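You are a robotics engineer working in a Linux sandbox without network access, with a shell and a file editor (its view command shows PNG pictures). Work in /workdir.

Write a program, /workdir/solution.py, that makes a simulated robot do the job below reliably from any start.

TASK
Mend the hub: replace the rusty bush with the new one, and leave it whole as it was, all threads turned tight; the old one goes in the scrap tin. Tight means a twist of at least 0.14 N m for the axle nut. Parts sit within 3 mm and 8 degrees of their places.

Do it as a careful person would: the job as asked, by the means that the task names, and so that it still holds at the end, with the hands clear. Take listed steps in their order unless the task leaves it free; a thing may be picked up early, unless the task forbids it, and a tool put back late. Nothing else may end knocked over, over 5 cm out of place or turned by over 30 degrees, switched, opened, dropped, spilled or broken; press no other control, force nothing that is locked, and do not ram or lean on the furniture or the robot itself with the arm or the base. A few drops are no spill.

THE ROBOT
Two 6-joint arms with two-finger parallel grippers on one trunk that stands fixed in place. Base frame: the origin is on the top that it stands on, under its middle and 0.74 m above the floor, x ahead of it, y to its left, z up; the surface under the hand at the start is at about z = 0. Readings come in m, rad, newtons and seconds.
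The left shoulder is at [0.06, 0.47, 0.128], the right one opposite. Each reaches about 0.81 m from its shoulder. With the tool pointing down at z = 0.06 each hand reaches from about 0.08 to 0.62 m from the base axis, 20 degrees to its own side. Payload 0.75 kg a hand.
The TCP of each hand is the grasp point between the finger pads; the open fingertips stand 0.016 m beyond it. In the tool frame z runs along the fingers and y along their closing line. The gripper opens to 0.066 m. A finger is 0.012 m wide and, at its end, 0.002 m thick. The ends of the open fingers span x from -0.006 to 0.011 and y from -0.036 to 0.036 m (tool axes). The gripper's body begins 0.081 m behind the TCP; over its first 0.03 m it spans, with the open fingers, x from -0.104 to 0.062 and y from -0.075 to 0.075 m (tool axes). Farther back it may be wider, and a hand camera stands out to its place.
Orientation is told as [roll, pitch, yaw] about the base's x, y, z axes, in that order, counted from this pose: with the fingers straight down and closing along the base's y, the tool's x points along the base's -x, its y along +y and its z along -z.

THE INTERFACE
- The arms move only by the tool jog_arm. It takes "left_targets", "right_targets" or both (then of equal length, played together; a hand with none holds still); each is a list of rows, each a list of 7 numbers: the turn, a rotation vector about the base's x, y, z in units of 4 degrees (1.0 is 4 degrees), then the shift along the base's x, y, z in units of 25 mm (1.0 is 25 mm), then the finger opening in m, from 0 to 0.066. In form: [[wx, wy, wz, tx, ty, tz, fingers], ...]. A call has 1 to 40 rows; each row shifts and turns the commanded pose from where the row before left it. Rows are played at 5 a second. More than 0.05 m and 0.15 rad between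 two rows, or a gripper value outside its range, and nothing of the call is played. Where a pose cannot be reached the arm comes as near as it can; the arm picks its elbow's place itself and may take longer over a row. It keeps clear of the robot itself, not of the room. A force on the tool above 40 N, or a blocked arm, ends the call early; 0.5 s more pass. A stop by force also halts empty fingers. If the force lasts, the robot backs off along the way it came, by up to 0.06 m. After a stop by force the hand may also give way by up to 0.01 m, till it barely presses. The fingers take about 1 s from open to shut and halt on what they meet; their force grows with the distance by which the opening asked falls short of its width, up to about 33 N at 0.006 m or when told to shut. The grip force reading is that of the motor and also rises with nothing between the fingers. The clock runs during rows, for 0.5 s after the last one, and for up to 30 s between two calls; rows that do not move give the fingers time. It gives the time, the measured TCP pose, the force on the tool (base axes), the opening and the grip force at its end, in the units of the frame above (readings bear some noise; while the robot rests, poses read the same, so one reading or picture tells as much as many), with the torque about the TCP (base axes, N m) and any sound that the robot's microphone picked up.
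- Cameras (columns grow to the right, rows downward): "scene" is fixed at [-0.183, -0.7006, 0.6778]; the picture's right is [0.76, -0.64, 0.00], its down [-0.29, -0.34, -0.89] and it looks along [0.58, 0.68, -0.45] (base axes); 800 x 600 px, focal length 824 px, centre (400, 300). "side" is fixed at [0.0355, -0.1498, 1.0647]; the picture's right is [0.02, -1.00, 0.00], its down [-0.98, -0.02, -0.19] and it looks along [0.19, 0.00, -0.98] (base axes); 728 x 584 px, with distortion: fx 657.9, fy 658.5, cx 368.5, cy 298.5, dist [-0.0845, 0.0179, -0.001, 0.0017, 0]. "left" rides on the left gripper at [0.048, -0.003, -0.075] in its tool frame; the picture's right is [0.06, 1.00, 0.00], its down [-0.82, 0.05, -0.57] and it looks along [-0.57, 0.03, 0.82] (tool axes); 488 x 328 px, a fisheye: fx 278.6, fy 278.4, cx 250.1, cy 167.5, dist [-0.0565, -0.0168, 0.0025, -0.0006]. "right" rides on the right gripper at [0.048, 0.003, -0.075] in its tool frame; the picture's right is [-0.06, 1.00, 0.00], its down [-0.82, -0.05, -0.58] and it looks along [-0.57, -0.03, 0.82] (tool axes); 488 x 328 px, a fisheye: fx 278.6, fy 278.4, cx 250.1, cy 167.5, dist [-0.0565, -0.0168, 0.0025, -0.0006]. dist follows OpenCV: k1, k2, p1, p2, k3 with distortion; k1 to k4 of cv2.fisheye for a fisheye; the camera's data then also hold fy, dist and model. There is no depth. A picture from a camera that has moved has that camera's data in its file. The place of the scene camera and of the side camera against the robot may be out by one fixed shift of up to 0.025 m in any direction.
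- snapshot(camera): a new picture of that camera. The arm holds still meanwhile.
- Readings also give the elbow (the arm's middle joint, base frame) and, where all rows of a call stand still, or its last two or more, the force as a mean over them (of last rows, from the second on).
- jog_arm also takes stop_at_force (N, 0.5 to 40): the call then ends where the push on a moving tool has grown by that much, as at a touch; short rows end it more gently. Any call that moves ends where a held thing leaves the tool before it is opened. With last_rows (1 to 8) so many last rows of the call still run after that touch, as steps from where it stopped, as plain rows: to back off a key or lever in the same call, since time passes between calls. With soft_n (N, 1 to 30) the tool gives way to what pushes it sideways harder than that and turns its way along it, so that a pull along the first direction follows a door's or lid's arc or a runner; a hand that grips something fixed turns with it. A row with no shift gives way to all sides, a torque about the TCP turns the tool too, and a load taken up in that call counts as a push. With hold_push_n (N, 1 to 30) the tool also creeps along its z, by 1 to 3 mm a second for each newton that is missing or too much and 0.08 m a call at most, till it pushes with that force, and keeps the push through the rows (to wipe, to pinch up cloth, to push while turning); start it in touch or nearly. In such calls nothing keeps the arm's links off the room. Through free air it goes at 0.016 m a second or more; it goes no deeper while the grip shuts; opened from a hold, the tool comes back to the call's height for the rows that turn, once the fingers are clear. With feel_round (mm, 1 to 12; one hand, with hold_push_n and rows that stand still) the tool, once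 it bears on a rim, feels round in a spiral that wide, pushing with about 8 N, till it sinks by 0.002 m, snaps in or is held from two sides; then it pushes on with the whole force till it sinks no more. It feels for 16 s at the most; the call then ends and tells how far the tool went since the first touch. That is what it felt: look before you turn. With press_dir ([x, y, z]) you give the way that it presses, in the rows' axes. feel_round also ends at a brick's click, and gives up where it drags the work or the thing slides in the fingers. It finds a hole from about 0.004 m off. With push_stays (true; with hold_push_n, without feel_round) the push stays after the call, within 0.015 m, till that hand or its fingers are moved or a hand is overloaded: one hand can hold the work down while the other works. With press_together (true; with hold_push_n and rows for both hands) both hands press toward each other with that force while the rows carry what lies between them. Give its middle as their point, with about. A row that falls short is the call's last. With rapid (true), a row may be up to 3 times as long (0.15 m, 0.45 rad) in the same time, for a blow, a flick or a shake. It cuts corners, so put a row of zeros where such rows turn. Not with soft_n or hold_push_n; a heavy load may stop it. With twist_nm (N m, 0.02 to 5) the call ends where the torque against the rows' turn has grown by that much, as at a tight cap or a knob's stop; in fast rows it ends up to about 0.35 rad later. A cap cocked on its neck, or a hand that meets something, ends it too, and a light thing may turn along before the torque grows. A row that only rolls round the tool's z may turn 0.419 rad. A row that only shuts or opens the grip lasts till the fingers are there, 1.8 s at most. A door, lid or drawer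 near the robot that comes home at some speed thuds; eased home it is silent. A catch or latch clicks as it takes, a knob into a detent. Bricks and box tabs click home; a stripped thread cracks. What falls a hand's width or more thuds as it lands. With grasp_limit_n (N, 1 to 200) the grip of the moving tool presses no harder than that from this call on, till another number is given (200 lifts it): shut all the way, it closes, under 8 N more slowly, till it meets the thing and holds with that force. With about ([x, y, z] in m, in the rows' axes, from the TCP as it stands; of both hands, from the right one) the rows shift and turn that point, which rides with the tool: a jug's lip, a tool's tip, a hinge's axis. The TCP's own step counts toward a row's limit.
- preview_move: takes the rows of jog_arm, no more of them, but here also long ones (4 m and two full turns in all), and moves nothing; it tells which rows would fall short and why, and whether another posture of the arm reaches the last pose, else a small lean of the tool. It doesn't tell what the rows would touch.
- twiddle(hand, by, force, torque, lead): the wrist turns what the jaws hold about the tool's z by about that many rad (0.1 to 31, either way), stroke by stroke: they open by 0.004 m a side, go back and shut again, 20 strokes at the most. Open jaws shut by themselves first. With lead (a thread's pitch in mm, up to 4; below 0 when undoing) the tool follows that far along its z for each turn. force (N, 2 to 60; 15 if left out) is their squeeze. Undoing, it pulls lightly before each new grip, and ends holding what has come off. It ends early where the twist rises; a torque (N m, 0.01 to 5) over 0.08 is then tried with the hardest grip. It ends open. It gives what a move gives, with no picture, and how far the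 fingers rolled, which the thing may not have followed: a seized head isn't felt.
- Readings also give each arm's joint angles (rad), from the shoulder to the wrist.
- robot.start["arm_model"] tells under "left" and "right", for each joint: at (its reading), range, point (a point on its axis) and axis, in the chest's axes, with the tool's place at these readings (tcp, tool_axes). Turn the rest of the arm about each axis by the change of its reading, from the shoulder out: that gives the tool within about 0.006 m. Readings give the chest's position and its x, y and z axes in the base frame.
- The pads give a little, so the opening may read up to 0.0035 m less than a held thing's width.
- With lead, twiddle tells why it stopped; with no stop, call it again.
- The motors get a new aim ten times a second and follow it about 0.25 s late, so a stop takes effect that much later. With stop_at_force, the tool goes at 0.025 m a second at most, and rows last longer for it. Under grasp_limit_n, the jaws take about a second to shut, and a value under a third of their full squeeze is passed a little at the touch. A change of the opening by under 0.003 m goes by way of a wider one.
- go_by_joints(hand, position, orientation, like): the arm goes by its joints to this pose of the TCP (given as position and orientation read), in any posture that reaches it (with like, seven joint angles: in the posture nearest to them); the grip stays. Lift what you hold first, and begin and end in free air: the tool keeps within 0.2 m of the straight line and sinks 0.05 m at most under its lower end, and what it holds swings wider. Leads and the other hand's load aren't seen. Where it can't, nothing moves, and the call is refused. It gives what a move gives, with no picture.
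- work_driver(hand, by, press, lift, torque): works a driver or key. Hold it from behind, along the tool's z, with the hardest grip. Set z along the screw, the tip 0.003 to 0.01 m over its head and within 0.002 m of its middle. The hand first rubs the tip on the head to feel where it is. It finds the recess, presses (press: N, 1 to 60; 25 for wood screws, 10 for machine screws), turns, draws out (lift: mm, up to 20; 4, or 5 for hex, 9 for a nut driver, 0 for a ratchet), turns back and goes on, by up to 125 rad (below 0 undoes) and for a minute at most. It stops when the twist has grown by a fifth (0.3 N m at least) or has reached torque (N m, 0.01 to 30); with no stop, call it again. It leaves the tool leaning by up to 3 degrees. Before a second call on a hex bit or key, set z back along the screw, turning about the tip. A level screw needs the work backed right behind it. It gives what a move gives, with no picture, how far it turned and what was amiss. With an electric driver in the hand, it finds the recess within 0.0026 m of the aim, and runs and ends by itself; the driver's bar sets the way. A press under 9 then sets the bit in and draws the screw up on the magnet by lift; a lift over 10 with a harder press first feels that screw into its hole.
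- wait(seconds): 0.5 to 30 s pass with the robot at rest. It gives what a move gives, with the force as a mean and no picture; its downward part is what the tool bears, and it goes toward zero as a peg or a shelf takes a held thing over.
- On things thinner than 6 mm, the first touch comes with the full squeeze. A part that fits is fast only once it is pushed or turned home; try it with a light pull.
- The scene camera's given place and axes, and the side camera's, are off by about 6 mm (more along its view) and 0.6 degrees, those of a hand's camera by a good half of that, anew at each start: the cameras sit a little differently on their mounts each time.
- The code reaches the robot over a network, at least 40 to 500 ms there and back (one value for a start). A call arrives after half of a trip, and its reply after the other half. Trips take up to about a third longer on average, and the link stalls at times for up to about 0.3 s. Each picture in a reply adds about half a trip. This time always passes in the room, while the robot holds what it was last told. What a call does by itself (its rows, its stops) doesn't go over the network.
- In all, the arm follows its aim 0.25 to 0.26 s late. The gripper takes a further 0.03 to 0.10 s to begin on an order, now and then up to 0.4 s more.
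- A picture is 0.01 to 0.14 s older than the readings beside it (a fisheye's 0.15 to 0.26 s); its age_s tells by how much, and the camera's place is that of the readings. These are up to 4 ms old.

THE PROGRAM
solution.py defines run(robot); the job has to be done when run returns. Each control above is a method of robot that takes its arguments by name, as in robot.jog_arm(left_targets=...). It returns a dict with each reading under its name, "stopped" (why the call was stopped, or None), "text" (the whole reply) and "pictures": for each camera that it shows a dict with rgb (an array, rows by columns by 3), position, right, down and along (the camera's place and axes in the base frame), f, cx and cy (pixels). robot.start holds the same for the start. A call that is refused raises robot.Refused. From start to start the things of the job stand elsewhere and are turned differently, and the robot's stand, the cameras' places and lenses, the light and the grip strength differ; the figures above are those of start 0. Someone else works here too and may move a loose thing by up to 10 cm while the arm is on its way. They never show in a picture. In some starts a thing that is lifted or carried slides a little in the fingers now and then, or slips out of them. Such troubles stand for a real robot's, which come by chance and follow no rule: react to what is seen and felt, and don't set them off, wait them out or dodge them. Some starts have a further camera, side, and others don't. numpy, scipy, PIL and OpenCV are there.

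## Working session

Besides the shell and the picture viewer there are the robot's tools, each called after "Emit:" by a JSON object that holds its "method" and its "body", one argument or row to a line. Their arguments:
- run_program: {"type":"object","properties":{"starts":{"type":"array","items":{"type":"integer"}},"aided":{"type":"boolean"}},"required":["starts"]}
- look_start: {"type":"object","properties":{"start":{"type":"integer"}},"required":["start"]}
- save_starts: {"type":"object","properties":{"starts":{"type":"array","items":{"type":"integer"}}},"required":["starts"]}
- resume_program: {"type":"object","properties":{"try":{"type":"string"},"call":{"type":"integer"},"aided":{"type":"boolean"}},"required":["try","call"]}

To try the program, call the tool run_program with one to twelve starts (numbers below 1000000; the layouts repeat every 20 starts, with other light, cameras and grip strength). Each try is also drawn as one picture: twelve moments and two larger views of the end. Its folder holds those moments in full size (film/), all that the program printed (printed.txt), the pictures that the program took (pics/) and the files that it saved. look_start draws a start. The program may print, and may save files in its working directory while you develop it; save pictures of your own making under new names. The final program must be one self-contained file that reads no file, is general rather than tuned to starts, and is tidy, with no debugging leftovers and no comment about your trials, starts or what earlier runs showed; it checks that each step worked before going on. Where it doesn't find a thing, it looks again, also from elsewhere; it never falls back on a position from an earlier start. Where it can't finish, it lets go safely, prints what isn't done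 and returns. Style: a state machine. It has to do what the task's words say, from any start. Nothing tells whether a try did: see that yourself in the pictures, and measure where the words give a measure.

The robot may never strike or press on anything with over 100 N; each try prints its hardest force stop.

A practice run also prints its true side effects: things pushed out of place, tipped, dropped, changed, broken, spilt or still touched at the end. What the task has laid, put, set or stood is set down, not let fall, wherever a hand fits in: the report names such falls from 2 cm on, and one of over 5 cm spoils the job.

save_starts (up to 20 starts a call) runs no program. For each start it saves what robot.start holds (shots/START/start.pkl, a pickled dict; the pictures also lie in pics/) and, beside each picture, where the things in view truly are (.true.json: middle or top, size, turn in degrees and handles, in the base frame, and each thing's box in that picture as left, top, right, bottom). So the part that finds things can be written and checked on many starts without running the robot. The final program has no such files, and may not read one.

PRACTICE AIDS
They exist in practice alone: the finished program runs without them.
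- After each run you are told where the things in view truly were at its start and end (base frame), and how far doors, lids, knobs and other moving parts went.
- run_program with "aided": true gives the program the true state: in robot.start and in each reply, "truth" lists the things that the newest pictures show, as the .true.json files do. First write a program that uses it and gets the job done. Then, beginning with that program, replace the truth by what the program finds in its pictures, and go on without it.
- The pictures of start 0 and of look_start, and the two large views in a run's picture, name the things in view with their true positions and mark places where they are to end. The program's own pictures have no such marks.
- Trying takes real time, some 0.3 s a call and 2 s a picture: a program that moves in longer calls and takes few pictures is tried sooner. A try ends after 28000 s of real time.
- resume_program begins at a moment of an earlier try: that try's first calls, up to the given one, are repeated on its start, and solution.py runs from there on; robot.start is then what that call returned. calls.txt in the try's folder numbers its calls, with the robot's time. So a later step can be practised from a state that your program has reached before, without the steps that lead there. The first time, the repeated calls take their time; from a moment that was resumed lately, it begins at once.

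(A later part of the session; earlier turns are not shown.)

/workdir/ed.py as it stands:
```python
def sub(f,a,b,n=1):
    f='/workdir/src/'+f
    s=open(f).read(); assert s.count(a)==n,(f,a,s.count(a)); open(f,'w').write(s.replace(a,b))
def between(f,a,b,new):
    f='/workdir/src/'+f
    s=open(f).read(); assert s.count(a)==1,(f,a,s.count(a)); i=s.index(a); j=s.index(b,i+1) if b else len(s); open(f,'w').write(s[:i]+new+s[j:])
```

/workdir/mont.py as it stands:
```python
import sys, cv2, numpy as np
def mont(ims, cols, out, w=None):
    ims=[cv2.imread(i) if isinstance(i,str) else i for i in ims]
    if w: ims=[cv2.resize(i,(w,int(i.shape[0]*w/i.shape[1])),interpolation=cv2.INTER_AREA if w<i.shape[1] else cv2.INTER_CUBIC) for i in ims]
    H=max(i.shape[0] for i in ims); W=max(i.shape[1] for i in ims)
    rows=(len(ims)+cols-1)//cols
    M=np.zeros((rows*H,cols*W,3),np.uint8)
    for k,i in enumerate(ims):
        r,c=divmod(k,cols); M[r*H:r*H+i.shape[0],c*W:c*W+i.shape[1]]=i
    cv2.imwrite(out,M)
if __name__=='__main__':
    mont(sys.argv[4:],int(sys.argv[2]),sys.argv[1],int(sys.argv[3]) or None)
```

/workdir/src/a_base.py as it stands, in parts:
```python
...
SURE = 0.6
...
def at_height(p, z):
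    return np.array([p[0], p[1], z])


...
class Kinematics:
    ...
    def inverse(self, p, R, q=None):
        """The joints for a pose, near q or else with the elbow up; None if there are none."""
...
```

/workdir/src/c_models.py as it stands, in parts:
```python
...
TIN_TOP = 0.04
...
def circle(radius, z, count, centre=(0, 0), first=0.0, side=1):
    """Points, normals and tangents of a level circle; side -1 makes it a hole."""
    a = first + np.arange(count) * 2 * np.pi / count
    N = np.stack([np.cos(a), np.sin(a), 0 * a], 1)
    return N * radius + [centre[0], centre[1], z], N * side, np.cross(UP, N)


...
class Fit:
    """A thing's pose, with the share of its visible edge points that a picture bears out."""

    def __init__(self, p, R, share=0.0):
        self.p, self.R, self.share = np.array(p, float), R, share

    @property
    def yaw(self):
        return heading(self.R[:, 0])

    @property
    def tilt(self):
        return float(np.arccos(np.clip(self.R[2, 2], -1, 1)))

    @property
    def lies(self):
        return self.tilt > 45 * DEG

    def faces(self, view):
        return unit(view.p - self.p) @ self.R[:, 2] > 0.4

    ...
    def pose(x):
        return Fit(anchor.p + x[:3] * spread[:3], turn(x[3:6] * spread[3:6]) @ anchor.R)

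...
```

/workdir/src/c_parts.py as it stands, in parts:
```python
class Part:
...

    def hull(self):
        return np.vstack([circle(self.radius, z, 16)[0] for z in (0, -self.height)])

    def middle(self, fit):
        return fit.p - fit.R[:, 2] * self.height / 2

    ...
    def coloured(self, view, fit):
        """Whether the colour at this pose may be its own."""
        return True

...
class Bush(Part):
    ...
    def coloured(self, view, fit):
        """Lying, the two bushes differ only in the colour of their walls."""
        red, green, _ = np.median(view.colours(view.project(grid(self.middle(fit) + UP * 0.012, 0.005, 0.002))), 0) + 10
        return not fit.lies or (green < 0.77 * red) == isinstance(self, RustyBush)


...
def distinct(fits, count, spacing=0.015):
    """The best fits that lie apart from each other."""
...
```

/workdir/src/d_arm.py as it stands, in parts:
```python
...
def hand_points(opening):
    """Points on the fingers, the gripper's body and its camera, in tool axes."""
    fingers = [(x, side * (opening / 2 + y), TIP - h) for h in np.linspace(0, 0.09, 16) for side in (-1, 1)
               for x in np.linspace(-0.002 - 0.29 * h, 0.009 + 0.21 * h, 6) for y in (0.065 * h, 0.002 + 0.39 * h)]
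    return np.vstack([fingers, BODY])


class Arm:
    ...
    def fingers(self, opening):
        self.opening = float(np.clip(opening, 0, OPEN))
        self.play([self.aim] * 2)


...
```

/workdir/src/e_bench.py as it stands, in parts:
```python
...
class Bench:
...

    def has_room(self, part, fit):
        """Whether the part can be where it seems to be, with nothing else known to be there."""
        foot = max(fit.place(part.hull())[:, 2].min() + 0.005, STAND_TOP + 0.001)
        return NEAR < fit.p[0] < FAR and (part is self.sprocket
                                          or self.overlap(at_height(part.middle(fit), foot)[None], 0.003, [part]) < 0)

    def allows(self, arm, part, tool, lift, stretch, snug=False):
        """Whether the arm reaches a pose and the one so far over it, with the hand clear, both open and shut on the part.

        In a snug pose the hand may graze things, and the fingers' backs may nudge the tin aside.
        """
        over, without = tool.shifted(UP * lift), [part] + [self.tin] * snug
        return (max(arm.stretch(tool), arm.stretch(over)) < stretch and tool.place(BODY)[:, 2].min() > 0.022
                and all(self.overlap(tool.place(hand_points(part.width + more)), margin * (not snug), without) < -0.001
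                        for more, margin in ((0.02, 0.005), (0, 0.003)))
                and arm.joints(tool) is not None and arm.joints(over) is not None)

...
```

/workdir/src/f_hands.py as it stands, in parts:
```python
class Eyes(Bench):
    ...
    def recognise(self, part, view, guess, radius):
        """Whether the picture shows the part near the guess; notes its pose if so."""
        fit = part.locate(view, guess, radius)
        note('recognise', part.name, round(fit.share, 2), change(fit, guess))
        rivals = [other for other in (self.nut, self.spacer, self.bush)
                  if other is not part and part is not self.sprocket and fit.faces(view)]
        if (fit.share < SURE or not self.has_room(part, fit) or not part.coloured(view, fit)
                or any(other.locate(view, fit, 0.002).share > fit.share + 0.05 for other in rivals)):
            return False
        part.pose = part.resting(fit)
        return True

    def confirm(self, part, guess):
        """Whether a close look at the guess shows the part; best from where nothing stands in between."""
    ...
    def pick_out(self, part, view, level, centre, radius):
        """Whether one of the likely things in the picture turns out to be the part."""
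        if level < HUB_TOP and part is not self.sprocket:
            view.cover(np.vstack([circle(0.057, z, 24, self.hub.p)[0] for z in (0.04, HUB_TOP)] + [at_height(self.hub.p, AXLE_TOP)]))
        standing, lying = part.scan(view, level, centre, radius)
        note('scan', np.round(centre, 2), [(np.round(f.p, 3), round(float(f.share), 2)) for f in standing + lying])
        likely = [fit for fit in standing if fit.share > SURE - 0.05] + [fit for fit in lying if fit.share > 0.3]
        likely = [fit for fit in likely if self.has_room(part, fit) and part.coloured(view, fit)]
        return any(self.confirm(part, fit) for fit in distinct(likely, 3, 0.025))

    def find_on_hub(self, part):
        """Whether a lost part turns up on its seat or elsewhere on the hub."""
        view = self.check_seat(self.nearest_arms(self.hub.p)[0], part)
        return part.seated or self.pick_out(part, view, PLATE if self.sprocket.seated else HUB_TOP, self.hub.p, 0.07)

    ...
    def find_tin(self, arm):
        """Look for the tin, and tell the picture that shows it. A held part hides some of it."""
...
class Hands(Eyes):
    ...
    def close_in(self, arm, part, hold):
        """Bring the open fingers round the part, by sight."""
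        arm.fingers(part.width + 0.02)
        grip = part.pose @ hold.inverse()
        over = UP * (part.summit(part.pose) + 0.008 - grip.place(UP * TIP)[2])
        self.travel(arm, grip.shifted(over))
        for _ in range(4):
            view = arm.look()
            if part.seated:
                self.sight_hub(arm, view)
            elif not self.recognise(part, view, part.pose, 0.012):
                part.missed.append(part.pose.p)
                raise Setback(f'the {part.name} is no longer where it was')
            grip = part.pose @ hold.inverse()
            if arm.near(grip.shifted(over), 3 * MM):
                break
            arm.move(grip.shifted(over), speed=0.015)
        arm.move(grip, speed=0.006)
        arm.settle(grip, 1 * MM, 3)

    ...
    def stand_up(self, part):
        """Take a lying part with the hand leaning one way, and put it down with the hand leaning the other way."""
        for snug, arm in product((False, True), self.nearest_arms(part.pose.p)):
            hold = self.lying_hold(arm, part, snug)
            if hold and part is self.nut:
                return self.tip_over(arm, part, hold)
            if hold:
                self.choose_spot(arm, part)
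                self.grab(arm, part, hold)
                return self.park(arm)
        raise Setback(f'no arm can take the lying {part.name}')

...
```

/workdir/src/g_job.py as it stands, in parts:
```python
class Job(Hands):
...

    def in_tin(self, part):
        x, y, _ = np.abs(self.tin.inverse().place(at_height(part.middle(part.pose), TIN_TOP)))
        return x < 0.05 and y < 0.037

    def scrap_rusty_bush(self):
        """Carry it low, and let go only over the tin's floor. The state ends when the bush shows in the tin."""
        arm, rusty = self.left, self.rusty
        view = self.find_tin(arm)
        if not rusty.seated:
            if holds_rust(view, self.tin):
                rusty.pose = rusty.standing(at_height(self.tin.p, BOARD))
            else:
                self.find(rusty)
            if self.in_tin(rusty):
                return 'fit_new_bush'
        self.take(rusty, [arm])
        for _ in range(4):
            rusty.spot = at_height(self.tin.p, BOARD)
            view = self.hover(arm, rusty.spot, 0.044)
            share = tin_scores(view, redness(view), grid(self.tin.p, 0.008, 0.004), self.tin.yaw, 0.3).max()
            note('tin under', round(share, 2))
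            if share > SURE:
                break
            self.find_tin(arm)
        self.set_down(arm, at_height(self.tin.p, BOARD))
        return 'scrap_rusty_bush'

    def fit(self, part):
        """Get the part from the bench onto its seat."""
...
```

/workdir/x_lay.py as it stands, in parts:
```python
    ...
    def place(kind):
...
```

```bash
cd /workdir && grep -v "^[0-9]* [0-9]" runs/040_start113/trace.txt | cut -c1-220 | sed -n '30,130p'
```

```text
   # recognise new bush 0.78 [ 1.7 -3.  -7.5] [-0.3 -0.3  2.2]
   # placing end [0.2329 0.0386 0.025 ] r 0.095 yaw 92 across 1.0
227 snap51 l
   # recognise new bush 0.68 [-5.7  4.   3.7] [ 0.   0.  -4.2]
229 snap52 l
   # recognise new bush 0.64 [ 0.5  0.4 -0.6] [ 0.1  0.1 -0.5]
   # lift -0.5 [0.8, 0.3, 1.3]
   # lift -0.1 [0.6, 0.0, -0.4]
236 snap53 l
   # in hand new bush 0.0 [-0. -0.  0.] [0. 0. 0.]
   # lowered [ 1.2 -3.7 -2.9] [-0.6 -0.8 -0.6]
256 snap54 l
   # recognise new bush 0.22 [-12.1   8.8  -8.6] [0. 0. 0.]
258 snap55 l
   # hub 0.96 [ 0.7 -1.4  1.6] [ 0.2  0.  -0.2]
   # seated new bush 0.64 [-1.2  3.5 11. ] [-0.  0. -0.]
   # scan [0.33 0.05 0.11] [(array([0.3  , 0.022, 0.102]), 0.96), (array([0.355, 0.07 , 0.101]), 0.99), (array([0.303, 0.077, 0.114]), 0.68), (array([0.351, 0.02 , 0.104]), 0.69), (array([0.32 , 0.058, 0.114]), 0.19), (a
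260 snap56 l
   # recognise new bush 0.43 [-7.2 10.   9.3] [-0.  0.  0.]
262 snap57 l
   # scan [0.3  0.07 0.01] [(array([0.363, 0.209, 0.036]), 0.47), (array([0.404, 0.181, 0.029]), 0.38), (array([0.336, 0.162, 0.038]), 0.33), (array([0.233, 0.043, 0.021]), 0.51), (array([0.395, 0.202, 0.034]), 0.38), (a
264 snap58 l
   # recognise new bush 0.46 [ -1.  -12.2  -2.2] [ 0.1 -0.1 19.7]
266 snap59 l
   # scan [0.36 0.14 0.01] [(array([0.362, 0.208, 0.036]), 0.44), (array([0.233, 0.045, 0.024]), 0.58), (array([0.382, 0.265, 0.028]), 0.28), (array([0.347, 0.219, 0.029]), 0.38), (array([0.336, 0.162, 0.032]), 0.29), (a
268 snap60 l
   # recognise new bush 0.28 [  2.6 -13.6   2. ] [ 0. -0. -0.]
270 snap61 l
   # scan [0.36 0.   0.01] [(array([ 0.351, -0.111,  0.029]), 0.24), (array([0.239, 0.027, 0.036]), 0.44), (array([ 0.445, -0.146,  0.026]), 0.26), (array([ 0.51 , -0.019,  0.03 ]), 0.31), (array([ 0.371, -0.092,  0.023]
272 snap62 l
   # scan [0.18 0.14 0.01] [(array([0.227, 0.053, 0.036]), 0.46), (array([0.261, 0.123, 0.036]), 0.35), (array([0.306, 0.249, 0.025]), 0.35), (array([0.216, 0.012, 0.034]), 0.24), (array([0.307, 0.21 , 0.034]), 0.21), (a
274 snap63 l
   # recognise new bush 0.83 [-0.6  6.5  2. ] [ 0.8 -0.   5.5]
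   # found [0.2345 0.0315 0.0208] True 92
276 snap64 l
   # spot new bush [0.3008 0.4359 0.006 ]
280 snap65 l
   # recognise new bush 0.8 [-1.   3.7 -1.2] [ 0.2 -0.  -1.2]
282 snap66 l
   # recognise new bush 0.61 [ 0.4  0.2 -0.2] [ 0.2 -0.  -0.1]
   # lift 1.5 [-0.1, -3.1, -2.5]
   # lift 1.3 [0.9, -2.8, -2.0]
288 snap67 l
   # in hand new bush 0.0 [-0. -0.  0.] [0. 0. 0.]
291 snap68 l
   # in hand new bush 0.0 [-0. -0.  0.] [0. 0. 0.]
   # lowered [ 1.6  0.4 -2.6] [-0.  -0.2 -0.2]
304 snap69 l
   # recognise new bush 0.72 [-1.6 -0.1 -1.5] [0.  0.  0.7]
306 snap70 l
   # spot new bush [0.3308 0.4209 0.006 ]
309 snap71 l
   # recognise new bush 0.78 [-0.5  1.2  1.9] [ 0.9 -0.1 -0.2]
   # lift -0.8 [-0.5, 0.9, 0.0]
   # lift -1.1 [-1.4, -1.2, -0.6]
314 snap72 l
   # in hand new bush 0.68 [ 0.  -0.1  0.1] [0. 0. 0.]
316 snap73 l
   # in hand new bush 0.89 [-0.1 -0.   0. ] [0. 0. 0.]
   # lowered [ 1.7 -0.9 -3.1] [-0.5 -1.   0. ]
331 snap74 l
   # recognise new bush 0.99 [ 5.3 -1.1 -3.1] [-0. -0.  0.]
334 snap75 l
   # recognise new bush 0.94 [-0.6  0.8  1.3] [-0.   0.1  0. ]
   # lift -1.8 [0.2, 0.3, 1.0]
   # lift -0.6 [0.2, -0.2, -1.4]
339 snap76 l
   # in hand new bush 0.69 [-0.3  0.  -0.1] [0. 0. 0.]
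341 snap77 l
   # in hand new bush 0.73 [ 0. -0.  0.] [0. 0. 0.]
   # lowered [3.3 0.1 2.8] [-0.1 -0.8  0.2]
353 snap78 l
   # recognise new bush 0.97 [-0.2 -0.2 -1.7] [-0.2  0.1  0. ]
   # recovered in 99
355 snap79 l
   # recognise new bush 1.0 [ 1.3 -1.   0.6] [-0.1  0.1  0. ]
357 snap80 l
   # spot new bush [0.3008 0.4359 0.006 ]
360 snap81 l
   # recognise new bush 1.0 [-0.7  0.4 -1.6] [ 0. -0.  0.]
   # lift -0.5 [4.7, -1.2, -1.6]
   # lift 0.5 [2.0, -0.3, -2.3]
365 snap82 l
   # in hand new bush 0.73 [-0.3 -0.   0. ] [0. 0. 0.]
368 snap83 l
   # in hand new bush 0.73 [0.1 0.1 0.1] [0. 0. 0.]
   # lowered [  5.7   1.2 -11. ] [-0.4 -1.7 -0.7]
386 snap84 l
   # recognise new bush 0.81 [ 8.3 -6.5 -1.5] [-0.6 -0.6  0.4]
388 snap85 l
   # recognise new bush 0.83 [-0.4  0.5  0.1] [-0.4 -0.4  0.3]
   # placing tin [0.3467 0.1844 0.025 ] r 0.14 yaw -151 across 0.26
391 snap86 l
   # recognise new bush 0.83 [-4.1  4.3  6.4] [ 0.3  0.4 -2.1]
393 snap87 l
   # recognise new bush 0.85 [ 0.3 -0.2  0.1] [ 0.1  0.1 -0.2]
   # lift -1.0 [5.1, -0.1, -0.4]
   # lift -1.3 [2.3, 0.1, -0.4]
398 snap88 l
   # in hand new bush 0.37 [ 0.  -0.4  0.1] [0. 0. 0.]
   # lowered [ 2.8 -1.4  5. ] [-0.6 -1.7  0.2]
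```

```bash
cd /workdir && grep "scan" runs/040_start113/trace.txt | sed 's/array//g; s/  */ /g' | cut -c1-520 | head -7; python3 mont.py v/m.png 3 560 $(for n in 51 52 57 58 59 60 62 63 66 90 91 92; do printf "runs/040_start113/snap%03d.png " $n; done)
```

```text
 # scan [0.33 0.05 0.11] [(([0.3 , 0.022, 0.102]), 0.96), (([0.355, 0.07 , 0.101]), 0.99), (([0.303, 0.077, 0.114]), 0.68), (([0.351, 0.02 , 0.104]), 0.69), (([0.32 , 0.058, 0.114]), 0.19), (([ 0.313, -0.018, 0.111]), 0.26), (([0.313, 0.03 , 0.105]), 0.41), (([0.345, 0.06 , 0.105]), 0.34), (([0.318, 0.077, 0.105]), 0.34), (([0.357, 0.083, 0.105]), 0.33), (([0.286, 0.025, 0.105]), 0.33), (([0.337, 0.014, 0.105]), 0.31)]
 # scan [0.3 0.07 0.01] [(([0.363, 0.209, 0.036]), 0.47), (([0.404, 0.181, 0.029]), 0.38), (([0.336, 0.162, 0.038]), 0.33), (([0.233, 0.043, 0.021]), 0.51), (([0.395, 0.202, 0.034]), 0.38), (([0.269, 0.119, 0.039]), 0.35), (([0.352, 0.207, 0.019]), 0.41), (([0.363, 0.224, 0.019]), 0.35), (([0.244, 0.054, 0.019]), 0.33), (([0.373, 0.2 , 0.019]), 0.33), (([0.231, 0.044, 0.019]), 0.2), (([0.37 , 0.121, 0.019]), 0.2)]
 # scan [0.36 0.14 0.01] [(([0.362, 0.208, 0.036]), 0.44), (([0.233, 0.045, 0.024]), 0.58), (([0.382, 0.265, 0.028]), 0.28), (([0.347, 0.219, 0.029]), 0.38), (([0.336, 0.162, 0.032]), 0.29), (([0.355, 0.147, 0.036]), 0.25), (([0.232, 0.041, 0.019]), 0.53), (([0.523, 0.129, 0.019]), 0.36), (([0.364, 0.221, 0.019]), 0.35), (([0.338, 0.211, 0.019]), 0.34), (([0.249, 0.049, 0.019]), 0.34), (([0.36 , 0.197, 0.019]), 0.33)]
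 # scan [0.36 0. 0.01] [(([ 0.351, -0.111, 0.029]), 0.24), (([0.239, 0.027, 0.036]), 0.44), (([ 0.445, -0.146, 0.026]), 0.26), (([ 0.51 , -0.019, 0.03 ]), 0.31), (([ 0.371, -0.092, 0.023]), 0.39), (([ 0.482, -0.047, 0.025]), 0.36), (([ 0.338, -0.147, 0.019]), 0.24), (([ 0.364, -0.106, 0.019]), 0.21), (([ 0.355, -0.119, 0.019]), 0.21), (([ 0.359, -0.088, 0.019]), 0.2), (([ 0.351, -0.159, 0.019]), 0.19), (([ 0.34 , -0.067, 0.019]), 0.19)]
 # scan [0.18 0.14 0.01] [(([0.227, 0.053, 0.036]), 0.46), (([0.261, 0.123, 0.036]), 0.35), (([0.306, 0.249, 0.025]), 0.35), (([0.216, 0.012, 0.034]), 0.24), (([0.307, 0.21 , 0.034]), 0.21), (([0.192, 0.144, 0.036]), 0.22), (([0.235, 0.037, 0.019]), 0.55), (([0.21 , 0.048, 0.019]), 0.34), (([0.236, 0.014, 0.019]), 0.32), (([0.239, 0.052, 0.019]), 0.29), (([0.258, 0.117, 0.019]), 0.26), (([0.223, 0.024, 0.019]), 0.26)]
 # scan [0.33 0.05 0.11] [(([0.3 , 0.022, 0.101]), 0.97), (([0.355, 0.07 , 0.101]), 0.99), (([0.299, 0.082, 0.117]), 0.35), (([0.351, 0.019, 0.103]), 0.64), (([0.322, 0.055, 0.105]), 0.26), (([0.349, 0.103, 0.119]), 0.32), (([0.31 , 0.037, 0.105]), 0.41), (([0.319, 0.075, 0.105]), 0.37), (([0.336, 0.017, 0.105]), 0.36), (([0.358, 0.083, 0.105]), 0.34), (([0.288, 0.034, 0.105]), 0.31), (([0.345, 0.06 , 0.105]), 0.31)]
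 # scan [0.3 0.07 0.01] [(([0.372, 0.204, 0.025]), 0.49), (([0.342, 0.154, 0.037]), 0.32), (([0.409, 0.176, 0.029]), 0.32), (([0.335, 0.179, 0.034]), 0.31), (([0.399, 0.197, 0.034]), 0.38), (([0.205, 0.063, 0.038]), 0.29), (([0.349, 0.167, 0.019]), 0.48), (([0.354, 0.204, 0.019]), 0.37), (([0.339, 0.179, 0.019]), 0.31), (([0.369, 0.219, 0.019]), 0.3), (([0.375, 0.191, 0.019]), 0.29), (([0.372, 0.173, 0.019]), 0.28)]
```

View /workdir/v/m.png

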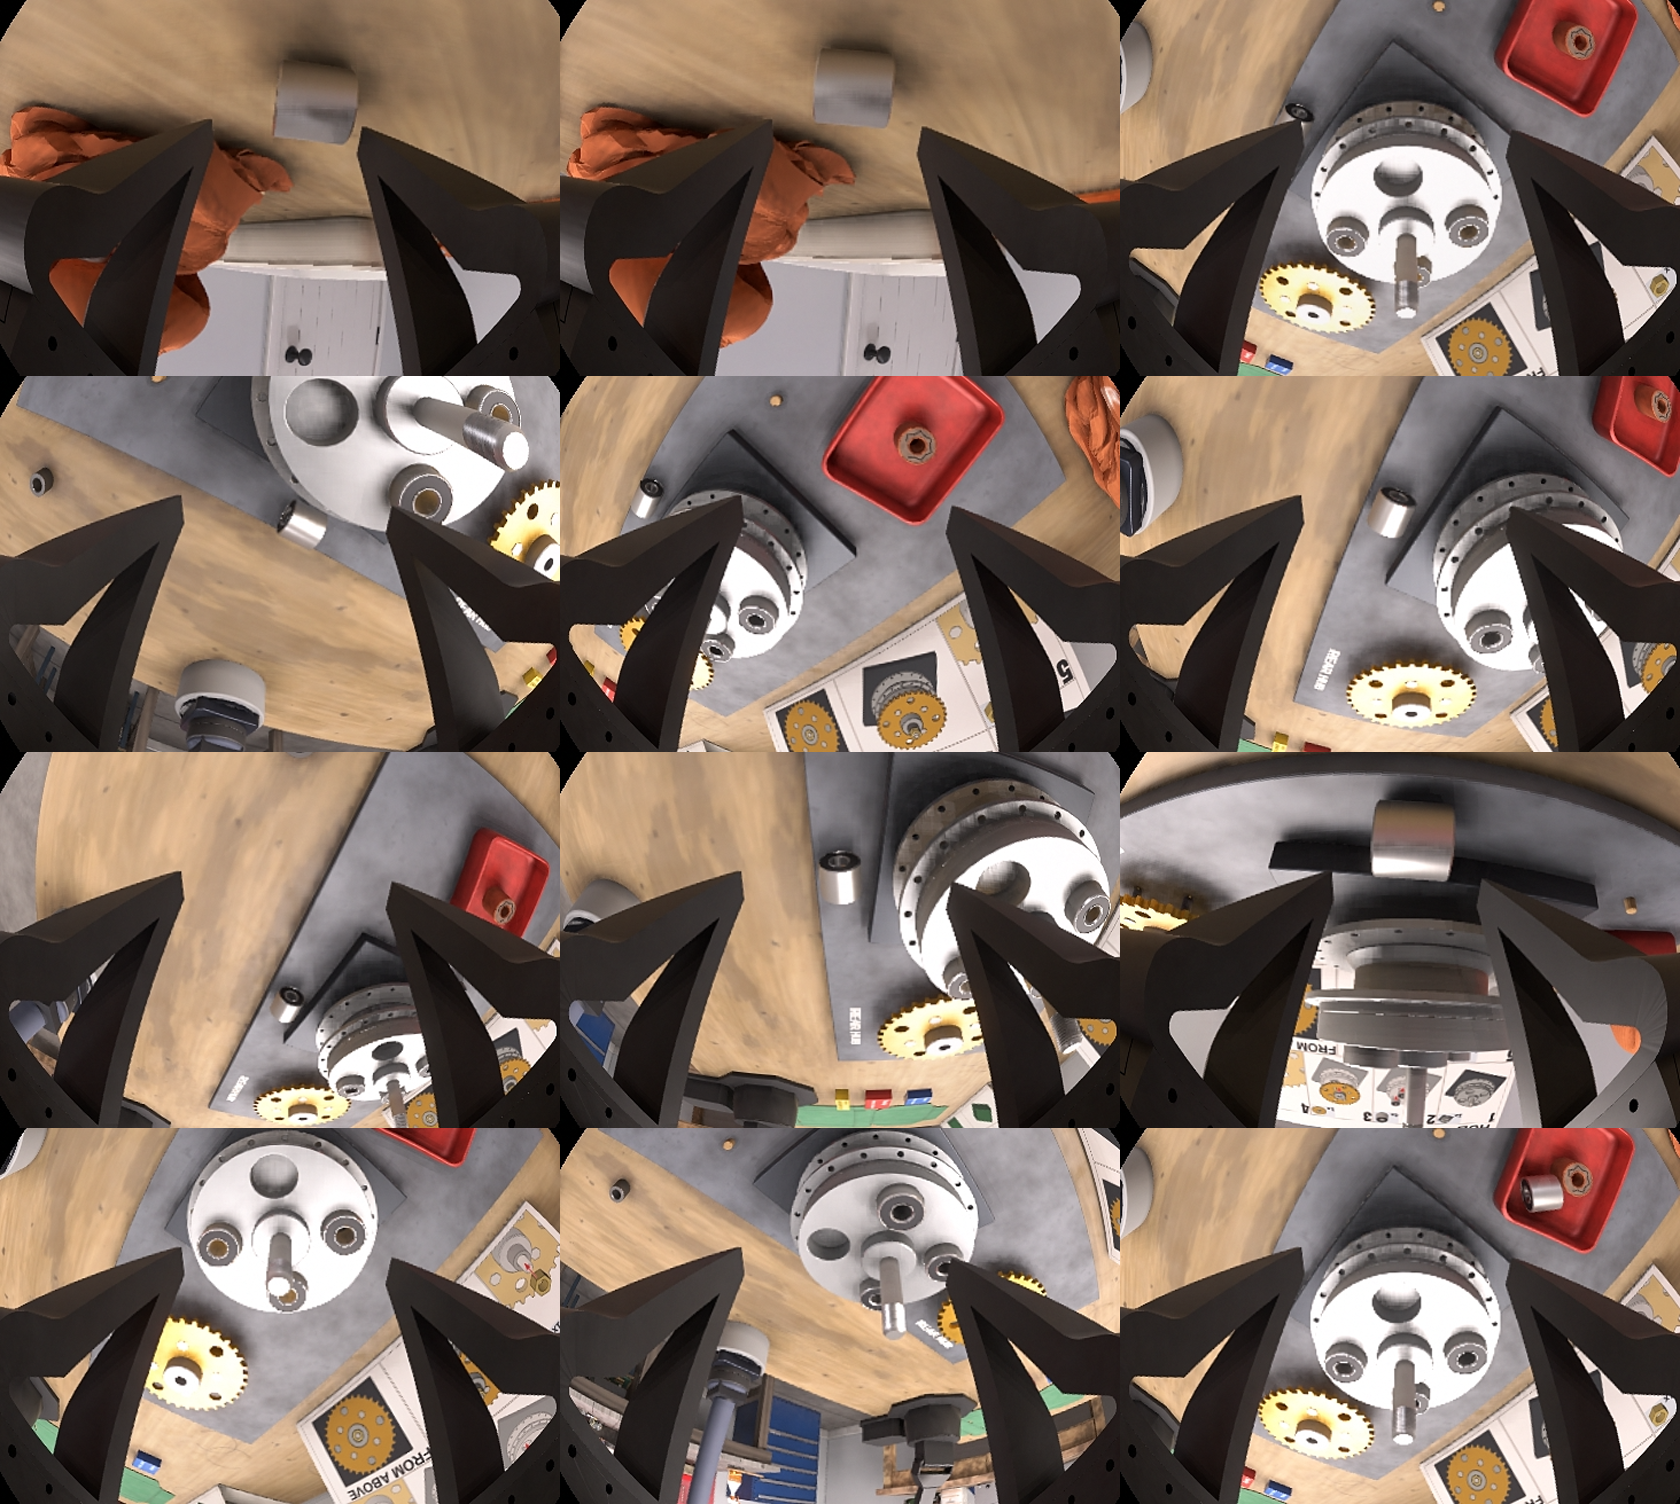

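```bash
cd /workdir && cat > e.py <<'EOF'
from ed import *
sub('c_parts.py','''    def hull(self):
        return np.vstack([circle(self.radius, z, 16)''','''    @property
    def opening(self):
        """How wide the fingers open to go round it."""
        return self.width + (0.014 if self.pose.lies else 0.02)

    def hull(self):
        return np.vstack([circle(self.radius, z, 16)''')
sub('e_bench.py','''hand_points(part.width + more)), margin * (not snug), without) < -0.001
                        for more, margin in ((0.02, 0.005), (0, 0.003)))''','''hand_points(opening)), margin * (not snug), without) < -0.001
                        for opening, margin in ((part.opening, 0.005), (part.width, 0.003)))''')
sub('f_hands.py','''        arm.fingers(part.width + 0.02)
''','''        arm.fingers(part.opening)
''')
between('g_job.py','''    def in_tin(self''','''    def scrap_rusty''','')
sub('e_bench.py','''    def has_room(self''','''    def in_tin(self, part):
        x, y, _ = np.abs(self.tin.inverse().place(at_height(part.middle(part.pose), TIN_TOP)))
        return x < 0.055 and y < 0.042

    def has_room(self''')
sub('f_hands.py','''        for snug, arm in product(''','''        if self.in_tin(part):
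            self.recognise(part, self.find_tin(self.left), part.pose, 0.02)
        for snug, arm in product(''')
between('f_hands.py','''        likely = [fit for fit in standing''','''    def find_on_hub''','''        likely = [distinct([fit for fit in fits if fit.share > least and self.has_room(part, fit) and part.coloured(view, fit)], 2, 0.025)
                  for fits, least in ((standing, SURE - 0.05), (lying, 0.3))]
        return any(self.confirm(part, fit) for fit in distinct(sum(likely, []), 3, 0))

''')
sub('f_hands.py','''        rivals = [other for other in (self.nut, self.spacer, self.bush)
                  if other is not part and part is not self.sprocket and fit.faces(view)]
        if (fit.share < SURE or not''','''        sideways = fit.lies and not fit.faces(view)
        rivals = [] if sideways or part is self.sprocket else {self.nut, self.spacer, self.bush} - {part}
        if (fit.share < SURE - 0.1 * sideways or not''')
EOF
python3 e.py; sed -i "s/^SEED, KINDS.*/SEED, KINDS = 2, ['hub', 'top', 'end', 'hub', 'tin']/" x_lay.py; ./build.sh "('038_start113',198)" x_lay.py; sed -n '/def pick_out/,/def find_on_hub/p' src/f_hands.py
```

```text
    def pick_out(self, part, view, level, centre, radius):
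        """Whether one of the likely things in the picture turns out to be the part."""
        if level < HUB_TOP and part is not self.sprocket:
            view.cover(np.vstack([circle(0.057, z, 24, self.hub.p)[0] for z in (0.04, HUB_TOP)] + [at_height(self.hub.p, AXLE_TOP)]))
        standing, lying = part.scan(view, level, centre, radius)
        note('scan', np.round(centre, 2), [(np.round(f.p, 3), round(float(f.share), 2)) for f in standing + lying])
        likely = [distinct([fit for fit in fits if fit.share > least and self.has_room(part, fit) and part.coloured(view, fit)], 2, 0.025)
                  for fits, least in ((standing, SURE - 0.05), (lying, 0.3))]
        return any(self.confirm(part, fit) for fit in distinct(sum(likely, []), 3, 0))

    def find_on_hub(self, part):
```

Emit:
{"method": "resume_program", "body": {
  "try": "038_start113",
  "call": 198
}}

```text
start 113: the program crashed; ended at 1369 s after 412 calls; force stops 0; side effects: none; picture: runs/041_start113/film.png
truly, at the start (base frame, m): rear wheel hub middle [0.321, 0.059, 0.083], turned -94.0 degrees; bush middle [0.256, 0.188, 0.024], turned 72.0 degrees; gold sprocket middle [0.321, 0.059, 0.105], turned -94.0 degrees; axle spacer middle [0.321, 0.059, 0.132], turned -94.0 degrees; axle nut middle [0.321, 0.059, 0.144], turned -94.0 degrees; tin top [0.349, 0.226, 0.016], turned 104.0 degrees; scrap tin middle [0.349, 0.226, 0.027], turned 104.0 degrees; brake pad carton middle [0.285, -0.48, 0.011], turned -90.0 degrees; fork seal carton middle [0.368, -0.48, 0.01], turned -90.0 degrees; spark plug carton middle [0.215, -0.48, 0.012], turned -90.0 degrees; orange t-shirt middle [0.458, 0.447, 0.044], its own corners (two of the hem, then the upper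 outer ends) [[0.552, 0.455, 0.003], [0.448, 0.429, 0.002], [0.539, 0.576, 0.012], [0.527, 0.388, 0.001]], the middle of its top edge [0.348, 0.479, 0.005], 12% lying open; green flat box left back ear middle [0.264, -0.59, 0.002], turned to 0.0 degrees (shut 90.0, open 0.0); green flat box left lid wing middle [0.368, -0.6, 0.002], turned to 0.0 degrees (shut 90.0, open 0.0); green flat box left side middle [0.158, -0.589, 0.002], turned to 0.0 degrees (shut 90.0, open 0.0); grey job board middle [0.345, 0.027, 0.01], turned -89.0 degrees; green flat box back wall middle [0.264, -0.71, 0.002], turned to -0.0 degrees (shut 90.0, open 0.0)
truly, at the end (base frame, m): rear wheel hub middle [0.321, 0.059, 0.083], turned -94.0 degrees; bush middle [0.346, 0.031, 0.09], turned -94.0 degrees; bush middle [0.349, 0.083, 0.09], turned -94.0 degrees; bush middle [0.237, 0.152, 0.024], turned 168.0 degrees; bush middle [0.293, 0.034, 0.09], turned -94.0 degrees; gold sprocket middle [0.331, -0.142, 0.033], turned -110.0 degrees; axle spacer middle [0.148, 0.253, 0.007], turned -108.0 degrees; axle nut middle [0.28, 0.37, 0.006], turned -151.0 degrees; rusty bush middle [0.355, 0.221, 0.028], turned -80.0 degrees; tin top [0.349, 0.225, 0.016], turned 104.0 degrees; brake pad carton middle [0.285, -0.48, 0.011], turned -90.0 degrees; fork seal carton middle [0.368, -0.48, 0.01], turned -90.0 degrees; spark plug carton middle [0.215, -0.48, 0.012], turned -90.0 degrees; green flat box left back ear middle [0.264, -0.59, 0.002], turned to 0.0 degrees (shut 90.0, open 0.0); green flat box left lid wing middle [0.368, -0.6, 0.002], turned to 0.0 degrees (shut 90.0, open 0.0); orange t-shirt middle [0.46, 0.446, 0.034], its own corners (two of the hem, then the upper outer ends)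 [[0.553, 0.456, 0.002], [0.448, 0.429, 0.002], [0.539, 0.577, 0.012], [0.528, 0.388, 0.001]], the middle of its top edge [0.348, 0.484, 0.003], 12% lying open
truly, parts that move: green flat box left back ear turns from 90 (shut) to 0 (open) degrees: 0 at the start, 0 to 0 on the way, 0 at the end; green flat box left lid wing turns from 90 (shut) to 0 (open) degrees: 0 at the start, 0 to 0 on the way, 0 at the end; green flat box left side turns from 90 (shut) to 0 (open) degrees: 0 at the start, 0 to 0 on the way, 0 at the end; green flat box back wall turns from 90 (shut) to 0 (open) degrees: -0 at the start, -0 to -0 on the way, -0 at the end
[229] placing hub [0.2374 0.0076 0.025 ] r 0.098 yaw 54 across 0.97
[276] found [ 0.2373 -0.0038  0.0162] True 65
[363] recovered in 105
[386] setback the left arm cannot reach [0.296 0.428 0.031]
[433] setback the left arm cannot reach [0.155 0.138 0.01 ]
[470] setback the left arm cannot put the new bush down there
[529] placing top [0.3337 0.0871 0.105 ] r 0.042 yaw 69 across 0.97
[540] setback the new bush slipped out
[554] placing top [0.3041 0.0653 0.105 ] r 0.031 yaw 132 across 0.0
[557] setback the new bush is no longer where it was
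[564] placing top [0.3193 0.0823 0.105 ] r 0.037 yaw 148 across 0.0
[567] setback the new bush is no longer where it was
[609] setback the new bush is nowhere to be seen
gave up
```

```bash
cd /workdir && awk '/recovered in 105/{f=1} f' runs/041_start113/trace.txt | sed 's/array//g; s/  */ /g' | cut -c1-150 | sed -n '1,135p' | grep -v "^[0-9]* [0-9]* . .*gap.*xxx" | awk 'NR<48 || /#/ || /snap/'
```

```text
 # recovered in 105
364 773 l [319.3 421.8 122.1] [ 0. -0.5 -11. ] F [ 2 0 -1] Tz 0.02 gap 65.5 
365 snap81 l
 # recognise new bush 1.0 [ 1.3 -1.1 0.7] [-0.1 0.1 0. ]
366 778 l [225.1 326.7 253.5] [ 0.2 5.5 -41.7] F [ 2 -1 -2] Tz -0.03 gap 65.5 
367 snap82 l
 # spot new bush [0.3008 0.4419 0.006 ]
368 780 l [225. 326.6 253.7] [ -0.1 5.5 -41.8] F [ 2 -3 -2] Tz 0.0 gap 45.6 
369 784 l [348.1 411.5 50.5] [ 0. 30. -10.1] F [-2 0 -2] Tz 0.01 gap 45.6 
370 snap83 l
 # recognise new bush 0.97 [-1.2 0.7 -1.8] [0. 0. 0.]
371 787 l [349.4 413.4 34.1] [ -0.2 29.8 -10.2] F [-2 0 -1] Tz 0.04 gap 45.6 
372 788 l [348.6 413.1 32.8] [-0.1 29.7 -9.9] F [-1 -1 -1] Tz -0.07 gap 45.6 
373 790 l [348.9 413. 33. ] [ -0.2 29.6 -10. ] F [ 1 -1 1] Tz 0.02 gap 24.5 
374 792 l [349.7 412.7 42.3] [ -0.2 29.7 -10. ] F [ 2 -1 -2] Tz -0.04 gap 24.5 
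 # lift 0.7 [2.1, -0.9, -2.0]
375 794 l [349.6 413.1 62.8] [-0.4 29.5 -9.9] F [ 2 -1 0] Tz -0.05 gap 24.5 
 # lift 0.1 [2.1, -0.9, -0.3]
376 snap84 l
 # in hand new bush 0.92 [-0.2 0. 0. ] [0. 0. 0.]
377 804 l [295.6 428.7 74.9] [ 0.6 -50.5 20.2] F [ 0 -1 4] Tz 0.24 gap 24.5 
378 806 l [295.1 429.9 54.5] [ 0.7 -50.1 19.8] F [ 2 -3 -5] Tz 0.11 gap 24.5 
379 snap85 l
 # in hand new bush 0.68 [0. 0. 0.2] [0. 0. 0.]
380 808 l [295.5 428. 51. ] [ 0.1 -50.1 20.2] F [1 2 0] Tz -0.1 gap 24.5 
381 810 l [295.9 427.2 48. ] [ 0.5 -50.3 19.6] F [ 1 -5 -5] Tz 0.23 gap 24.5 
382 811 l [294.5 429. 44.6] [ 0.8 -50. 19.7] F [ 0 1 -3] Tz -0.08 gap 24.5 
383 813 l [296.4 427.5 42.9] [ 0.3 -50.2 19.7] F [ 0 -3 -5] Tz 0.07 gap 24.5 
384 815 l [295.4 427.6 39.4] [ 0.7 -50.1 19.6] F [ 2 -3 -6] Tz 0.01 gap 24.5 
385 817 l [295.6 428.2 36.1] [ 0.1 -50.1 20.3] F [ 1 -4 -3] Tz 0.11 gap 24.5 
386 818 l [295.4 428.7 33.1] [ 0.9 -50.1 19.4] F [ 2 -2 -8] Tz -0.02 gap 24.5 
 # setback the left arm cannot reach [0.296 0.428 0.031]
387 820 l [295.7 427.3 44.3] [ 0.1 -49.8 20.1] F [ 0 -1 -1] Tz 0.02 gap 24.5 
388 829 l [309.6 440.8 92.1] [ 4.4 29.1 -6.9] F [-7 2 -2] Tz -0.08 gap 24.5 
389 831 l [310.7 441.1 58. ] [-0.1 29.7 -9.9] F [ 3 1 -1] Tz -0.03 gap 24.3 
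390 snap86 l
 # in hand new bush 0.83 [ 0. -0.1 -0. ] [0. 0. 0.]
391 833 l [309.6 440.5 54.7] [-0.3 29.5 -9.9] F [ 0 0 -1] Tz -0.01 gap 24.3 
392 835 l [310.9 440.6 52.8] [ -0.3 29.2 -10.1] F [-4 -1 0] Tz -0.05 gap 24.3 
393 837 l [309.9 440. 48.8] [ -0.3 29.4 -10. ] F [-3 2 -2] Tz 0.02 gap 24.3 
394 838 l [311.1 439.9 46. ] [ -0.3 29.2 -10. ] F [-1 0 -1] Tz 0.05 gap 24.3 
395 840 l [309.8 440. 43.5] [ -0.3 29.4 -10.1] F [-1 0 -2] Tz -0.03 gap 24.3 
396 842 l [311. 440.1 41. ] [ -0.3 29.2 -10.1] F [-1 0 -1] Tz 0.03 gap 24.3 
397 844 l [310.1 440.1 37.2] [ -0.3 29.4 -10.1] F [-1 0 -1] Tz 0.02 gap 24.3 
398 845 l [310.5 440.1 36.9] [ -0.3 29.4 -10.1] F [1 0 8] Tz 0.02 gap 24.5 
399 847 l [310.5 440.2 36. ] [ -0.3 29.5 -10.1] F [ 0 0 13] Tz 0.01 gap 24.5 
400 849 l [310.6 440. 37.4] [ -0.6 29.3 -10.4] F [-5 0 -1] Tz -0.02 gap 24.5 
 # lowered [ 0.5 -0.4 1. ] [-0.4 -0.2 -0.1]
405 snap87 l
 # recognise new bush 1.0 [ 1.4 -0.9 -1. ] [-0. 0.1 0. ]
407 snap88 l
 # spot new bush None
409 snap89 l
 # spot new bush [0.1568 0.1459 0.006 ]
412 snap90 l
 # recognise new bush 0.9 [-1.1 0.5 -2.2] [-0. -0. 0.]
 # lift 0.3 [1.4, 0.6, -1.0]
 # lift 0.7 [-0.6, -0.3, -1.8]
417 snap91 l
 # in hand new bush 0.89 [-0.3 0. 0. ] [0. 0. 0.]
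420 snap92 l
 # in hand new bush 0.73 [ 0. -0. 0.1] [0. 0. 0.]
 # setback the left arm cannot reach [0.155 0.138 0.01 ]
437 snap93 l
 # in hand new bush 0.73 [0.1 0. 0. ] [0. 0. 0.]
 # lowered [ 0.4 -2.1 -6.5] [-0.4 -0. -0.1]
455 snap94 l
 # recognise new bush 1.0 [-0.4 -2. 2.3] [0.1 0.1 0. ]
457 snap95 l
 # spot new bush [0.3008 0.4359 0.006 ]
460 snap96 l
 # recognise new bush 0.96 [ 0.1 1.5 -2.3] [-0. -0. 0.]
462 snap97 l
 # recognise new bush 0.94 [ 0.1 -0.1 -0.4] [0. 0. 0.]
 # lift 2.8 [2.0, -7.0, -2.4]
 # lift 2.3 [-1.0, 3.6, -1.9]
467 snap98 l
 # in hand new bush 0.77 [-0.1 0.3 0. ] [0. 0. 0.]
```

```bash
cd /workdir && awk '/placing top/{f=1} f' runs/041_start113/trace.txt | sed 's/array//g; s/  */ /g' | cut -c1-150 | head -75; python3 mont.py v/m.png 3 560 $(for n in $(awk '/placing top/{f=1} f' runs/041_start113/trace.txt | grep -o "snap[0-9]*" | sed 's/snap//' | head -15); do printf "runs/041_start113/snap%03d.png " $n; done)
```

```text
 # placing top [0.3337 0.0871 0.105 ] r 0.042 yaw 69 across 0.97
530 1146 l [154.8 122.3 121.9] [ -0.1 10.2 -59.3] F [-2 4 -3] Tz 0.01 gap 39.5 
531 1153 l [163.1 103.4 46.6] [ -0.6 -13.7 14.4] F [ 0 -4 0] Tz 0.01 gap 39.5 
532 snap110 l
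 # recognise new bush 0.74 [-0.2 2.7 1.3] [0.1 0.2 0.1]
533 1155 l [163. 106.4 46.8] [ -0.4 -13.9 14.3] F [-1 -3 -2] Tz 0.04 gap 39.5 
534 snap111 l
 # recognise new bush 0.81 [-0.3 0.2 0. ] [0. 0.2 0.2]
535 1158 l [162.7 108.8 21.7] [ -0.1 -13.9 14.4] F [-1 1 0] Tz 0.03 gap 39.5 
536 1159 l [162.8 108.7 21.8] [ -0.1 -13.9 14.5] F [0 0 0] Tz 0.0 gap 23.3 
537 1161 l [162.2 108.4 32.3] [ -0.2 -13.8 14.6] F [ 1 -4 -2] Tz -0.07 gap 23.3 
 # lift -0.4 [0.9, -4.0, -1.8]
538 1163 l [162. 107.6 50.9] [ -0.3 -13.6 14.5] F [ 0 -5 -2] Tz 0.0 gap 23.3 
 # lift 0.9 [-0.2, -5.0, -2.1]
539 snap112 l
 # in hand new bush 0.0 [-0. -0. 0.] [0. 0. 0.]
540 1168 l [269.5 94.4 130.4] [ -0.4 -10.8 -17.4] F [ 2 -6 1] Tz -0.03 gap 0.1 stopped in row 17 (left hand): the held thing left the tool; the comman
 # setback the new bush slipped out
541 1169 l [269.2 95. 130.3] [ -0.1 -10.9 -17.4] F [ 2 -6 0] Tz -0.06 gap 15.9 
542 1171 l [268.1 98.8 152.9] [ 0.5 -10.5 -17.2] F [ 1 -1 -2] Tz 0.02 gap 15.9 
543 1175 l [259.7 117.2 121.2] [ 0.4 0.6 -60.7] F [ 3 -4 0] Tz 0.03 gap 66.2 
544 snap113 l
 # recognise new bush 0.28 [ 3.5 -14.4 -9.3] [ 0.1 0.1 -0. ]
545 1179 l [318.5 65.4 194.9] [ 0.6 0.3 -57.5] F [-3 5 -3] Tz 0.02 gap 66.2 
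546 snap114 l
 # hub 0.94 [-0. -0. 0.] [ 0. -0.1 0. ]
 # seated new bush 0.68 [-1.5 3.5 11.9] [-0.1 0. -0. ]
 # scan [0.33 0.05 0.11] [(([0.3 , 0.022, 0.103]), 1.0), (([0.355, 0.07 , 0.102]), 1.0), (([0.302, 0.077, 0.115]), 0.68), (([0.351, 0.019, 0.104]), 0.
547 1183 l [291.5 98.1 204.2] [ 0.2 0.7 -58.4] F [ 4 -8 2] Tz 0.05 gap 66.2 
548 snap115 l
 # recognise new bush 0.24 [-10.3 14.2 9.3] [-0.1 -0. -0. ]
549 1189 l [356.8 113.8 187.4] [ 0.9 -19.6 -136.9] F [-3 4 -2] Tz 0.11 gap 66.2 
550 snap116 l
 # recognise new bush 0.31 [-0.6 3.7 4.8] [-0.1 0.1 24.6]
551 1197 l [248.5 139.4 163.4] [ 0. 0.4 -60.8] F [-3 4 -5] Tz 0.01 gap 66.2 
552 snap117 l
 # scan [0.27 0.09 0.01] [(([0.364, 0.208, 0.035]), 0.46), (([0.242, 0.139, 0.036]), 1.0), (([0.338, 0.162, 0.03 ]), 0.24), (([0.27 , 0.116, 0.023]), 
553 1200 l [234.3 159.8 128.8] [ 0.1 -0. -60.9] F [ 1 -1 -2] Tz -0.01 gap 66.2 
554 snap118 l
 # recognise new bush 1.0 [-0.6 0.8 0.8] [ 0.1 0.1 -0. ]
 # placing top [0.3041 0.0653 0.105 ] r 0.031 yaw 132 across 0.0
555 1202 l [234.3 159.8 128.8] [ 0.1 -0. -60.9] F [ 0 0 -1] Tz -0.02 gap 39.8 
556 1209 l [233.3 139. 58.8] [ -0.2 -37.7 1. ] F [0 2 0] Tz -0.07 gap 39.8 
557 snap119 l
 # recognise new bush 0.22 [-18.4 8.1 5.6] [ 0. 0. -21.6]
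 # setback the new bush is no longer where it was
558 1212 l [232.6 137.8 84.6] [ -0.7 -37.3 1.5] F [ 0 2 -1] Tz -0.05 gap 39.8 
559 1219 l [233.5 142. 120.5] [ 0. 15. -0.4] F [-1 1 -2] Tz 0.02 gap 65.7 
560 snap120 l
 # recognise new bush 0.49 [ 2.6 -6.4 -7.7] [-0. 0.1 24.3]
561 1224 l [209.7 182.8 165.2] [ 0.2 0.1 -62.9] F [ 2 -6 3] Tz 0.0 gap 65.7 
562 snap121 l
 # scan [0.23 0.14 0.01] [(([0.241, 0.139, 0.037]), 0.93), (([0.363, 0.21 , 0.035]), 0.35), (([0.265, 0.122, 0.037]), 0.42), (([0.271, 0.166, 0.023]),
563 1228 l [233.5 160.2 130.3] [ 0.1 0.1 -61.2] F [ 0 2 -2] Tz -0.02 gap 65.7 
564 snap122 l
 # recognise new bush 1.0 [0. 1.3 0. ] [0. 0. 0.]
 # placing top [0.3193 0.0823 0.105 ] r 0.037 yaw 148 across 0.0
565 1230 l [233.7 160.1 130.6] [ 0. 0.1 -61.2] F [-2 2 -2] Tz 0.06 gap 40.1 
566 1236 l [232.7 140.5 58.2] [ -0.2 -37.7 1.1] F [-1 -1 -1] Tz 0.19 gap 40.1 
567 snap123 l
 # recognise new bush 0.4 [-4. 3. -2.6] [-0. 0.3 6.4]
 # setback the new bush is no longer where it was
568 1239 l [232.3 140. 83.2] [ -0.5 -37.4 1.6] F [ 0 1 -2] Tz -0.11 gap 40.1 
569 1246 l [209.6 184.8 164.2] [ 0.2 0.1 -63.1] F [ 1 -2 -1] Tz 0.01 gap 65.8 
570 snap124 l
 # scan [0.23 0.14 0.01] [(([0.241, 0.139, 0.036]), 0.99), (([0.373, 0.209, 0.024]), 0.43), (([0.264, 0.119, 0.038]), 0.33), (([0.27 , 0.169, 0.029]),
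571 1254 l [282.3 185.7 124.7] [ 0.7 -9.5 -143.2] F [-2 2 -2] Tz 0.06 gap 65.8 
572 snap125 l
 # recognise new bush 0.39 [ 7.5 -7.9 3.3] [ 0.1 -0.1 12.3]
573 1262 l [166.1 185.9 165.7] [ 0.1 0. -69.9] F [ 2 -6 2] Tz -0.04 gap 65.8 
574 snap126 l
 # scan [0.18 0.14 0.01] [(([0.241, 0.139, 0.037]), 0.88), (([0.234, 0.146, 0.025]), 0.4), (([0.319, 0.19 , 0.025]), 0.31), (([0.279, 0.089, 0.026]), 
575 1268 l [272.1 194. 124.3] [ 0.6 -9.8 -129.4] F [ 0 -1 -2] Tz 0.05 gap 65.8 
576 snap127 l
 # recognise new bush 0.35 [ 9.1 -6.2 4.2] [ 0.2 -0.1 10.2]
```

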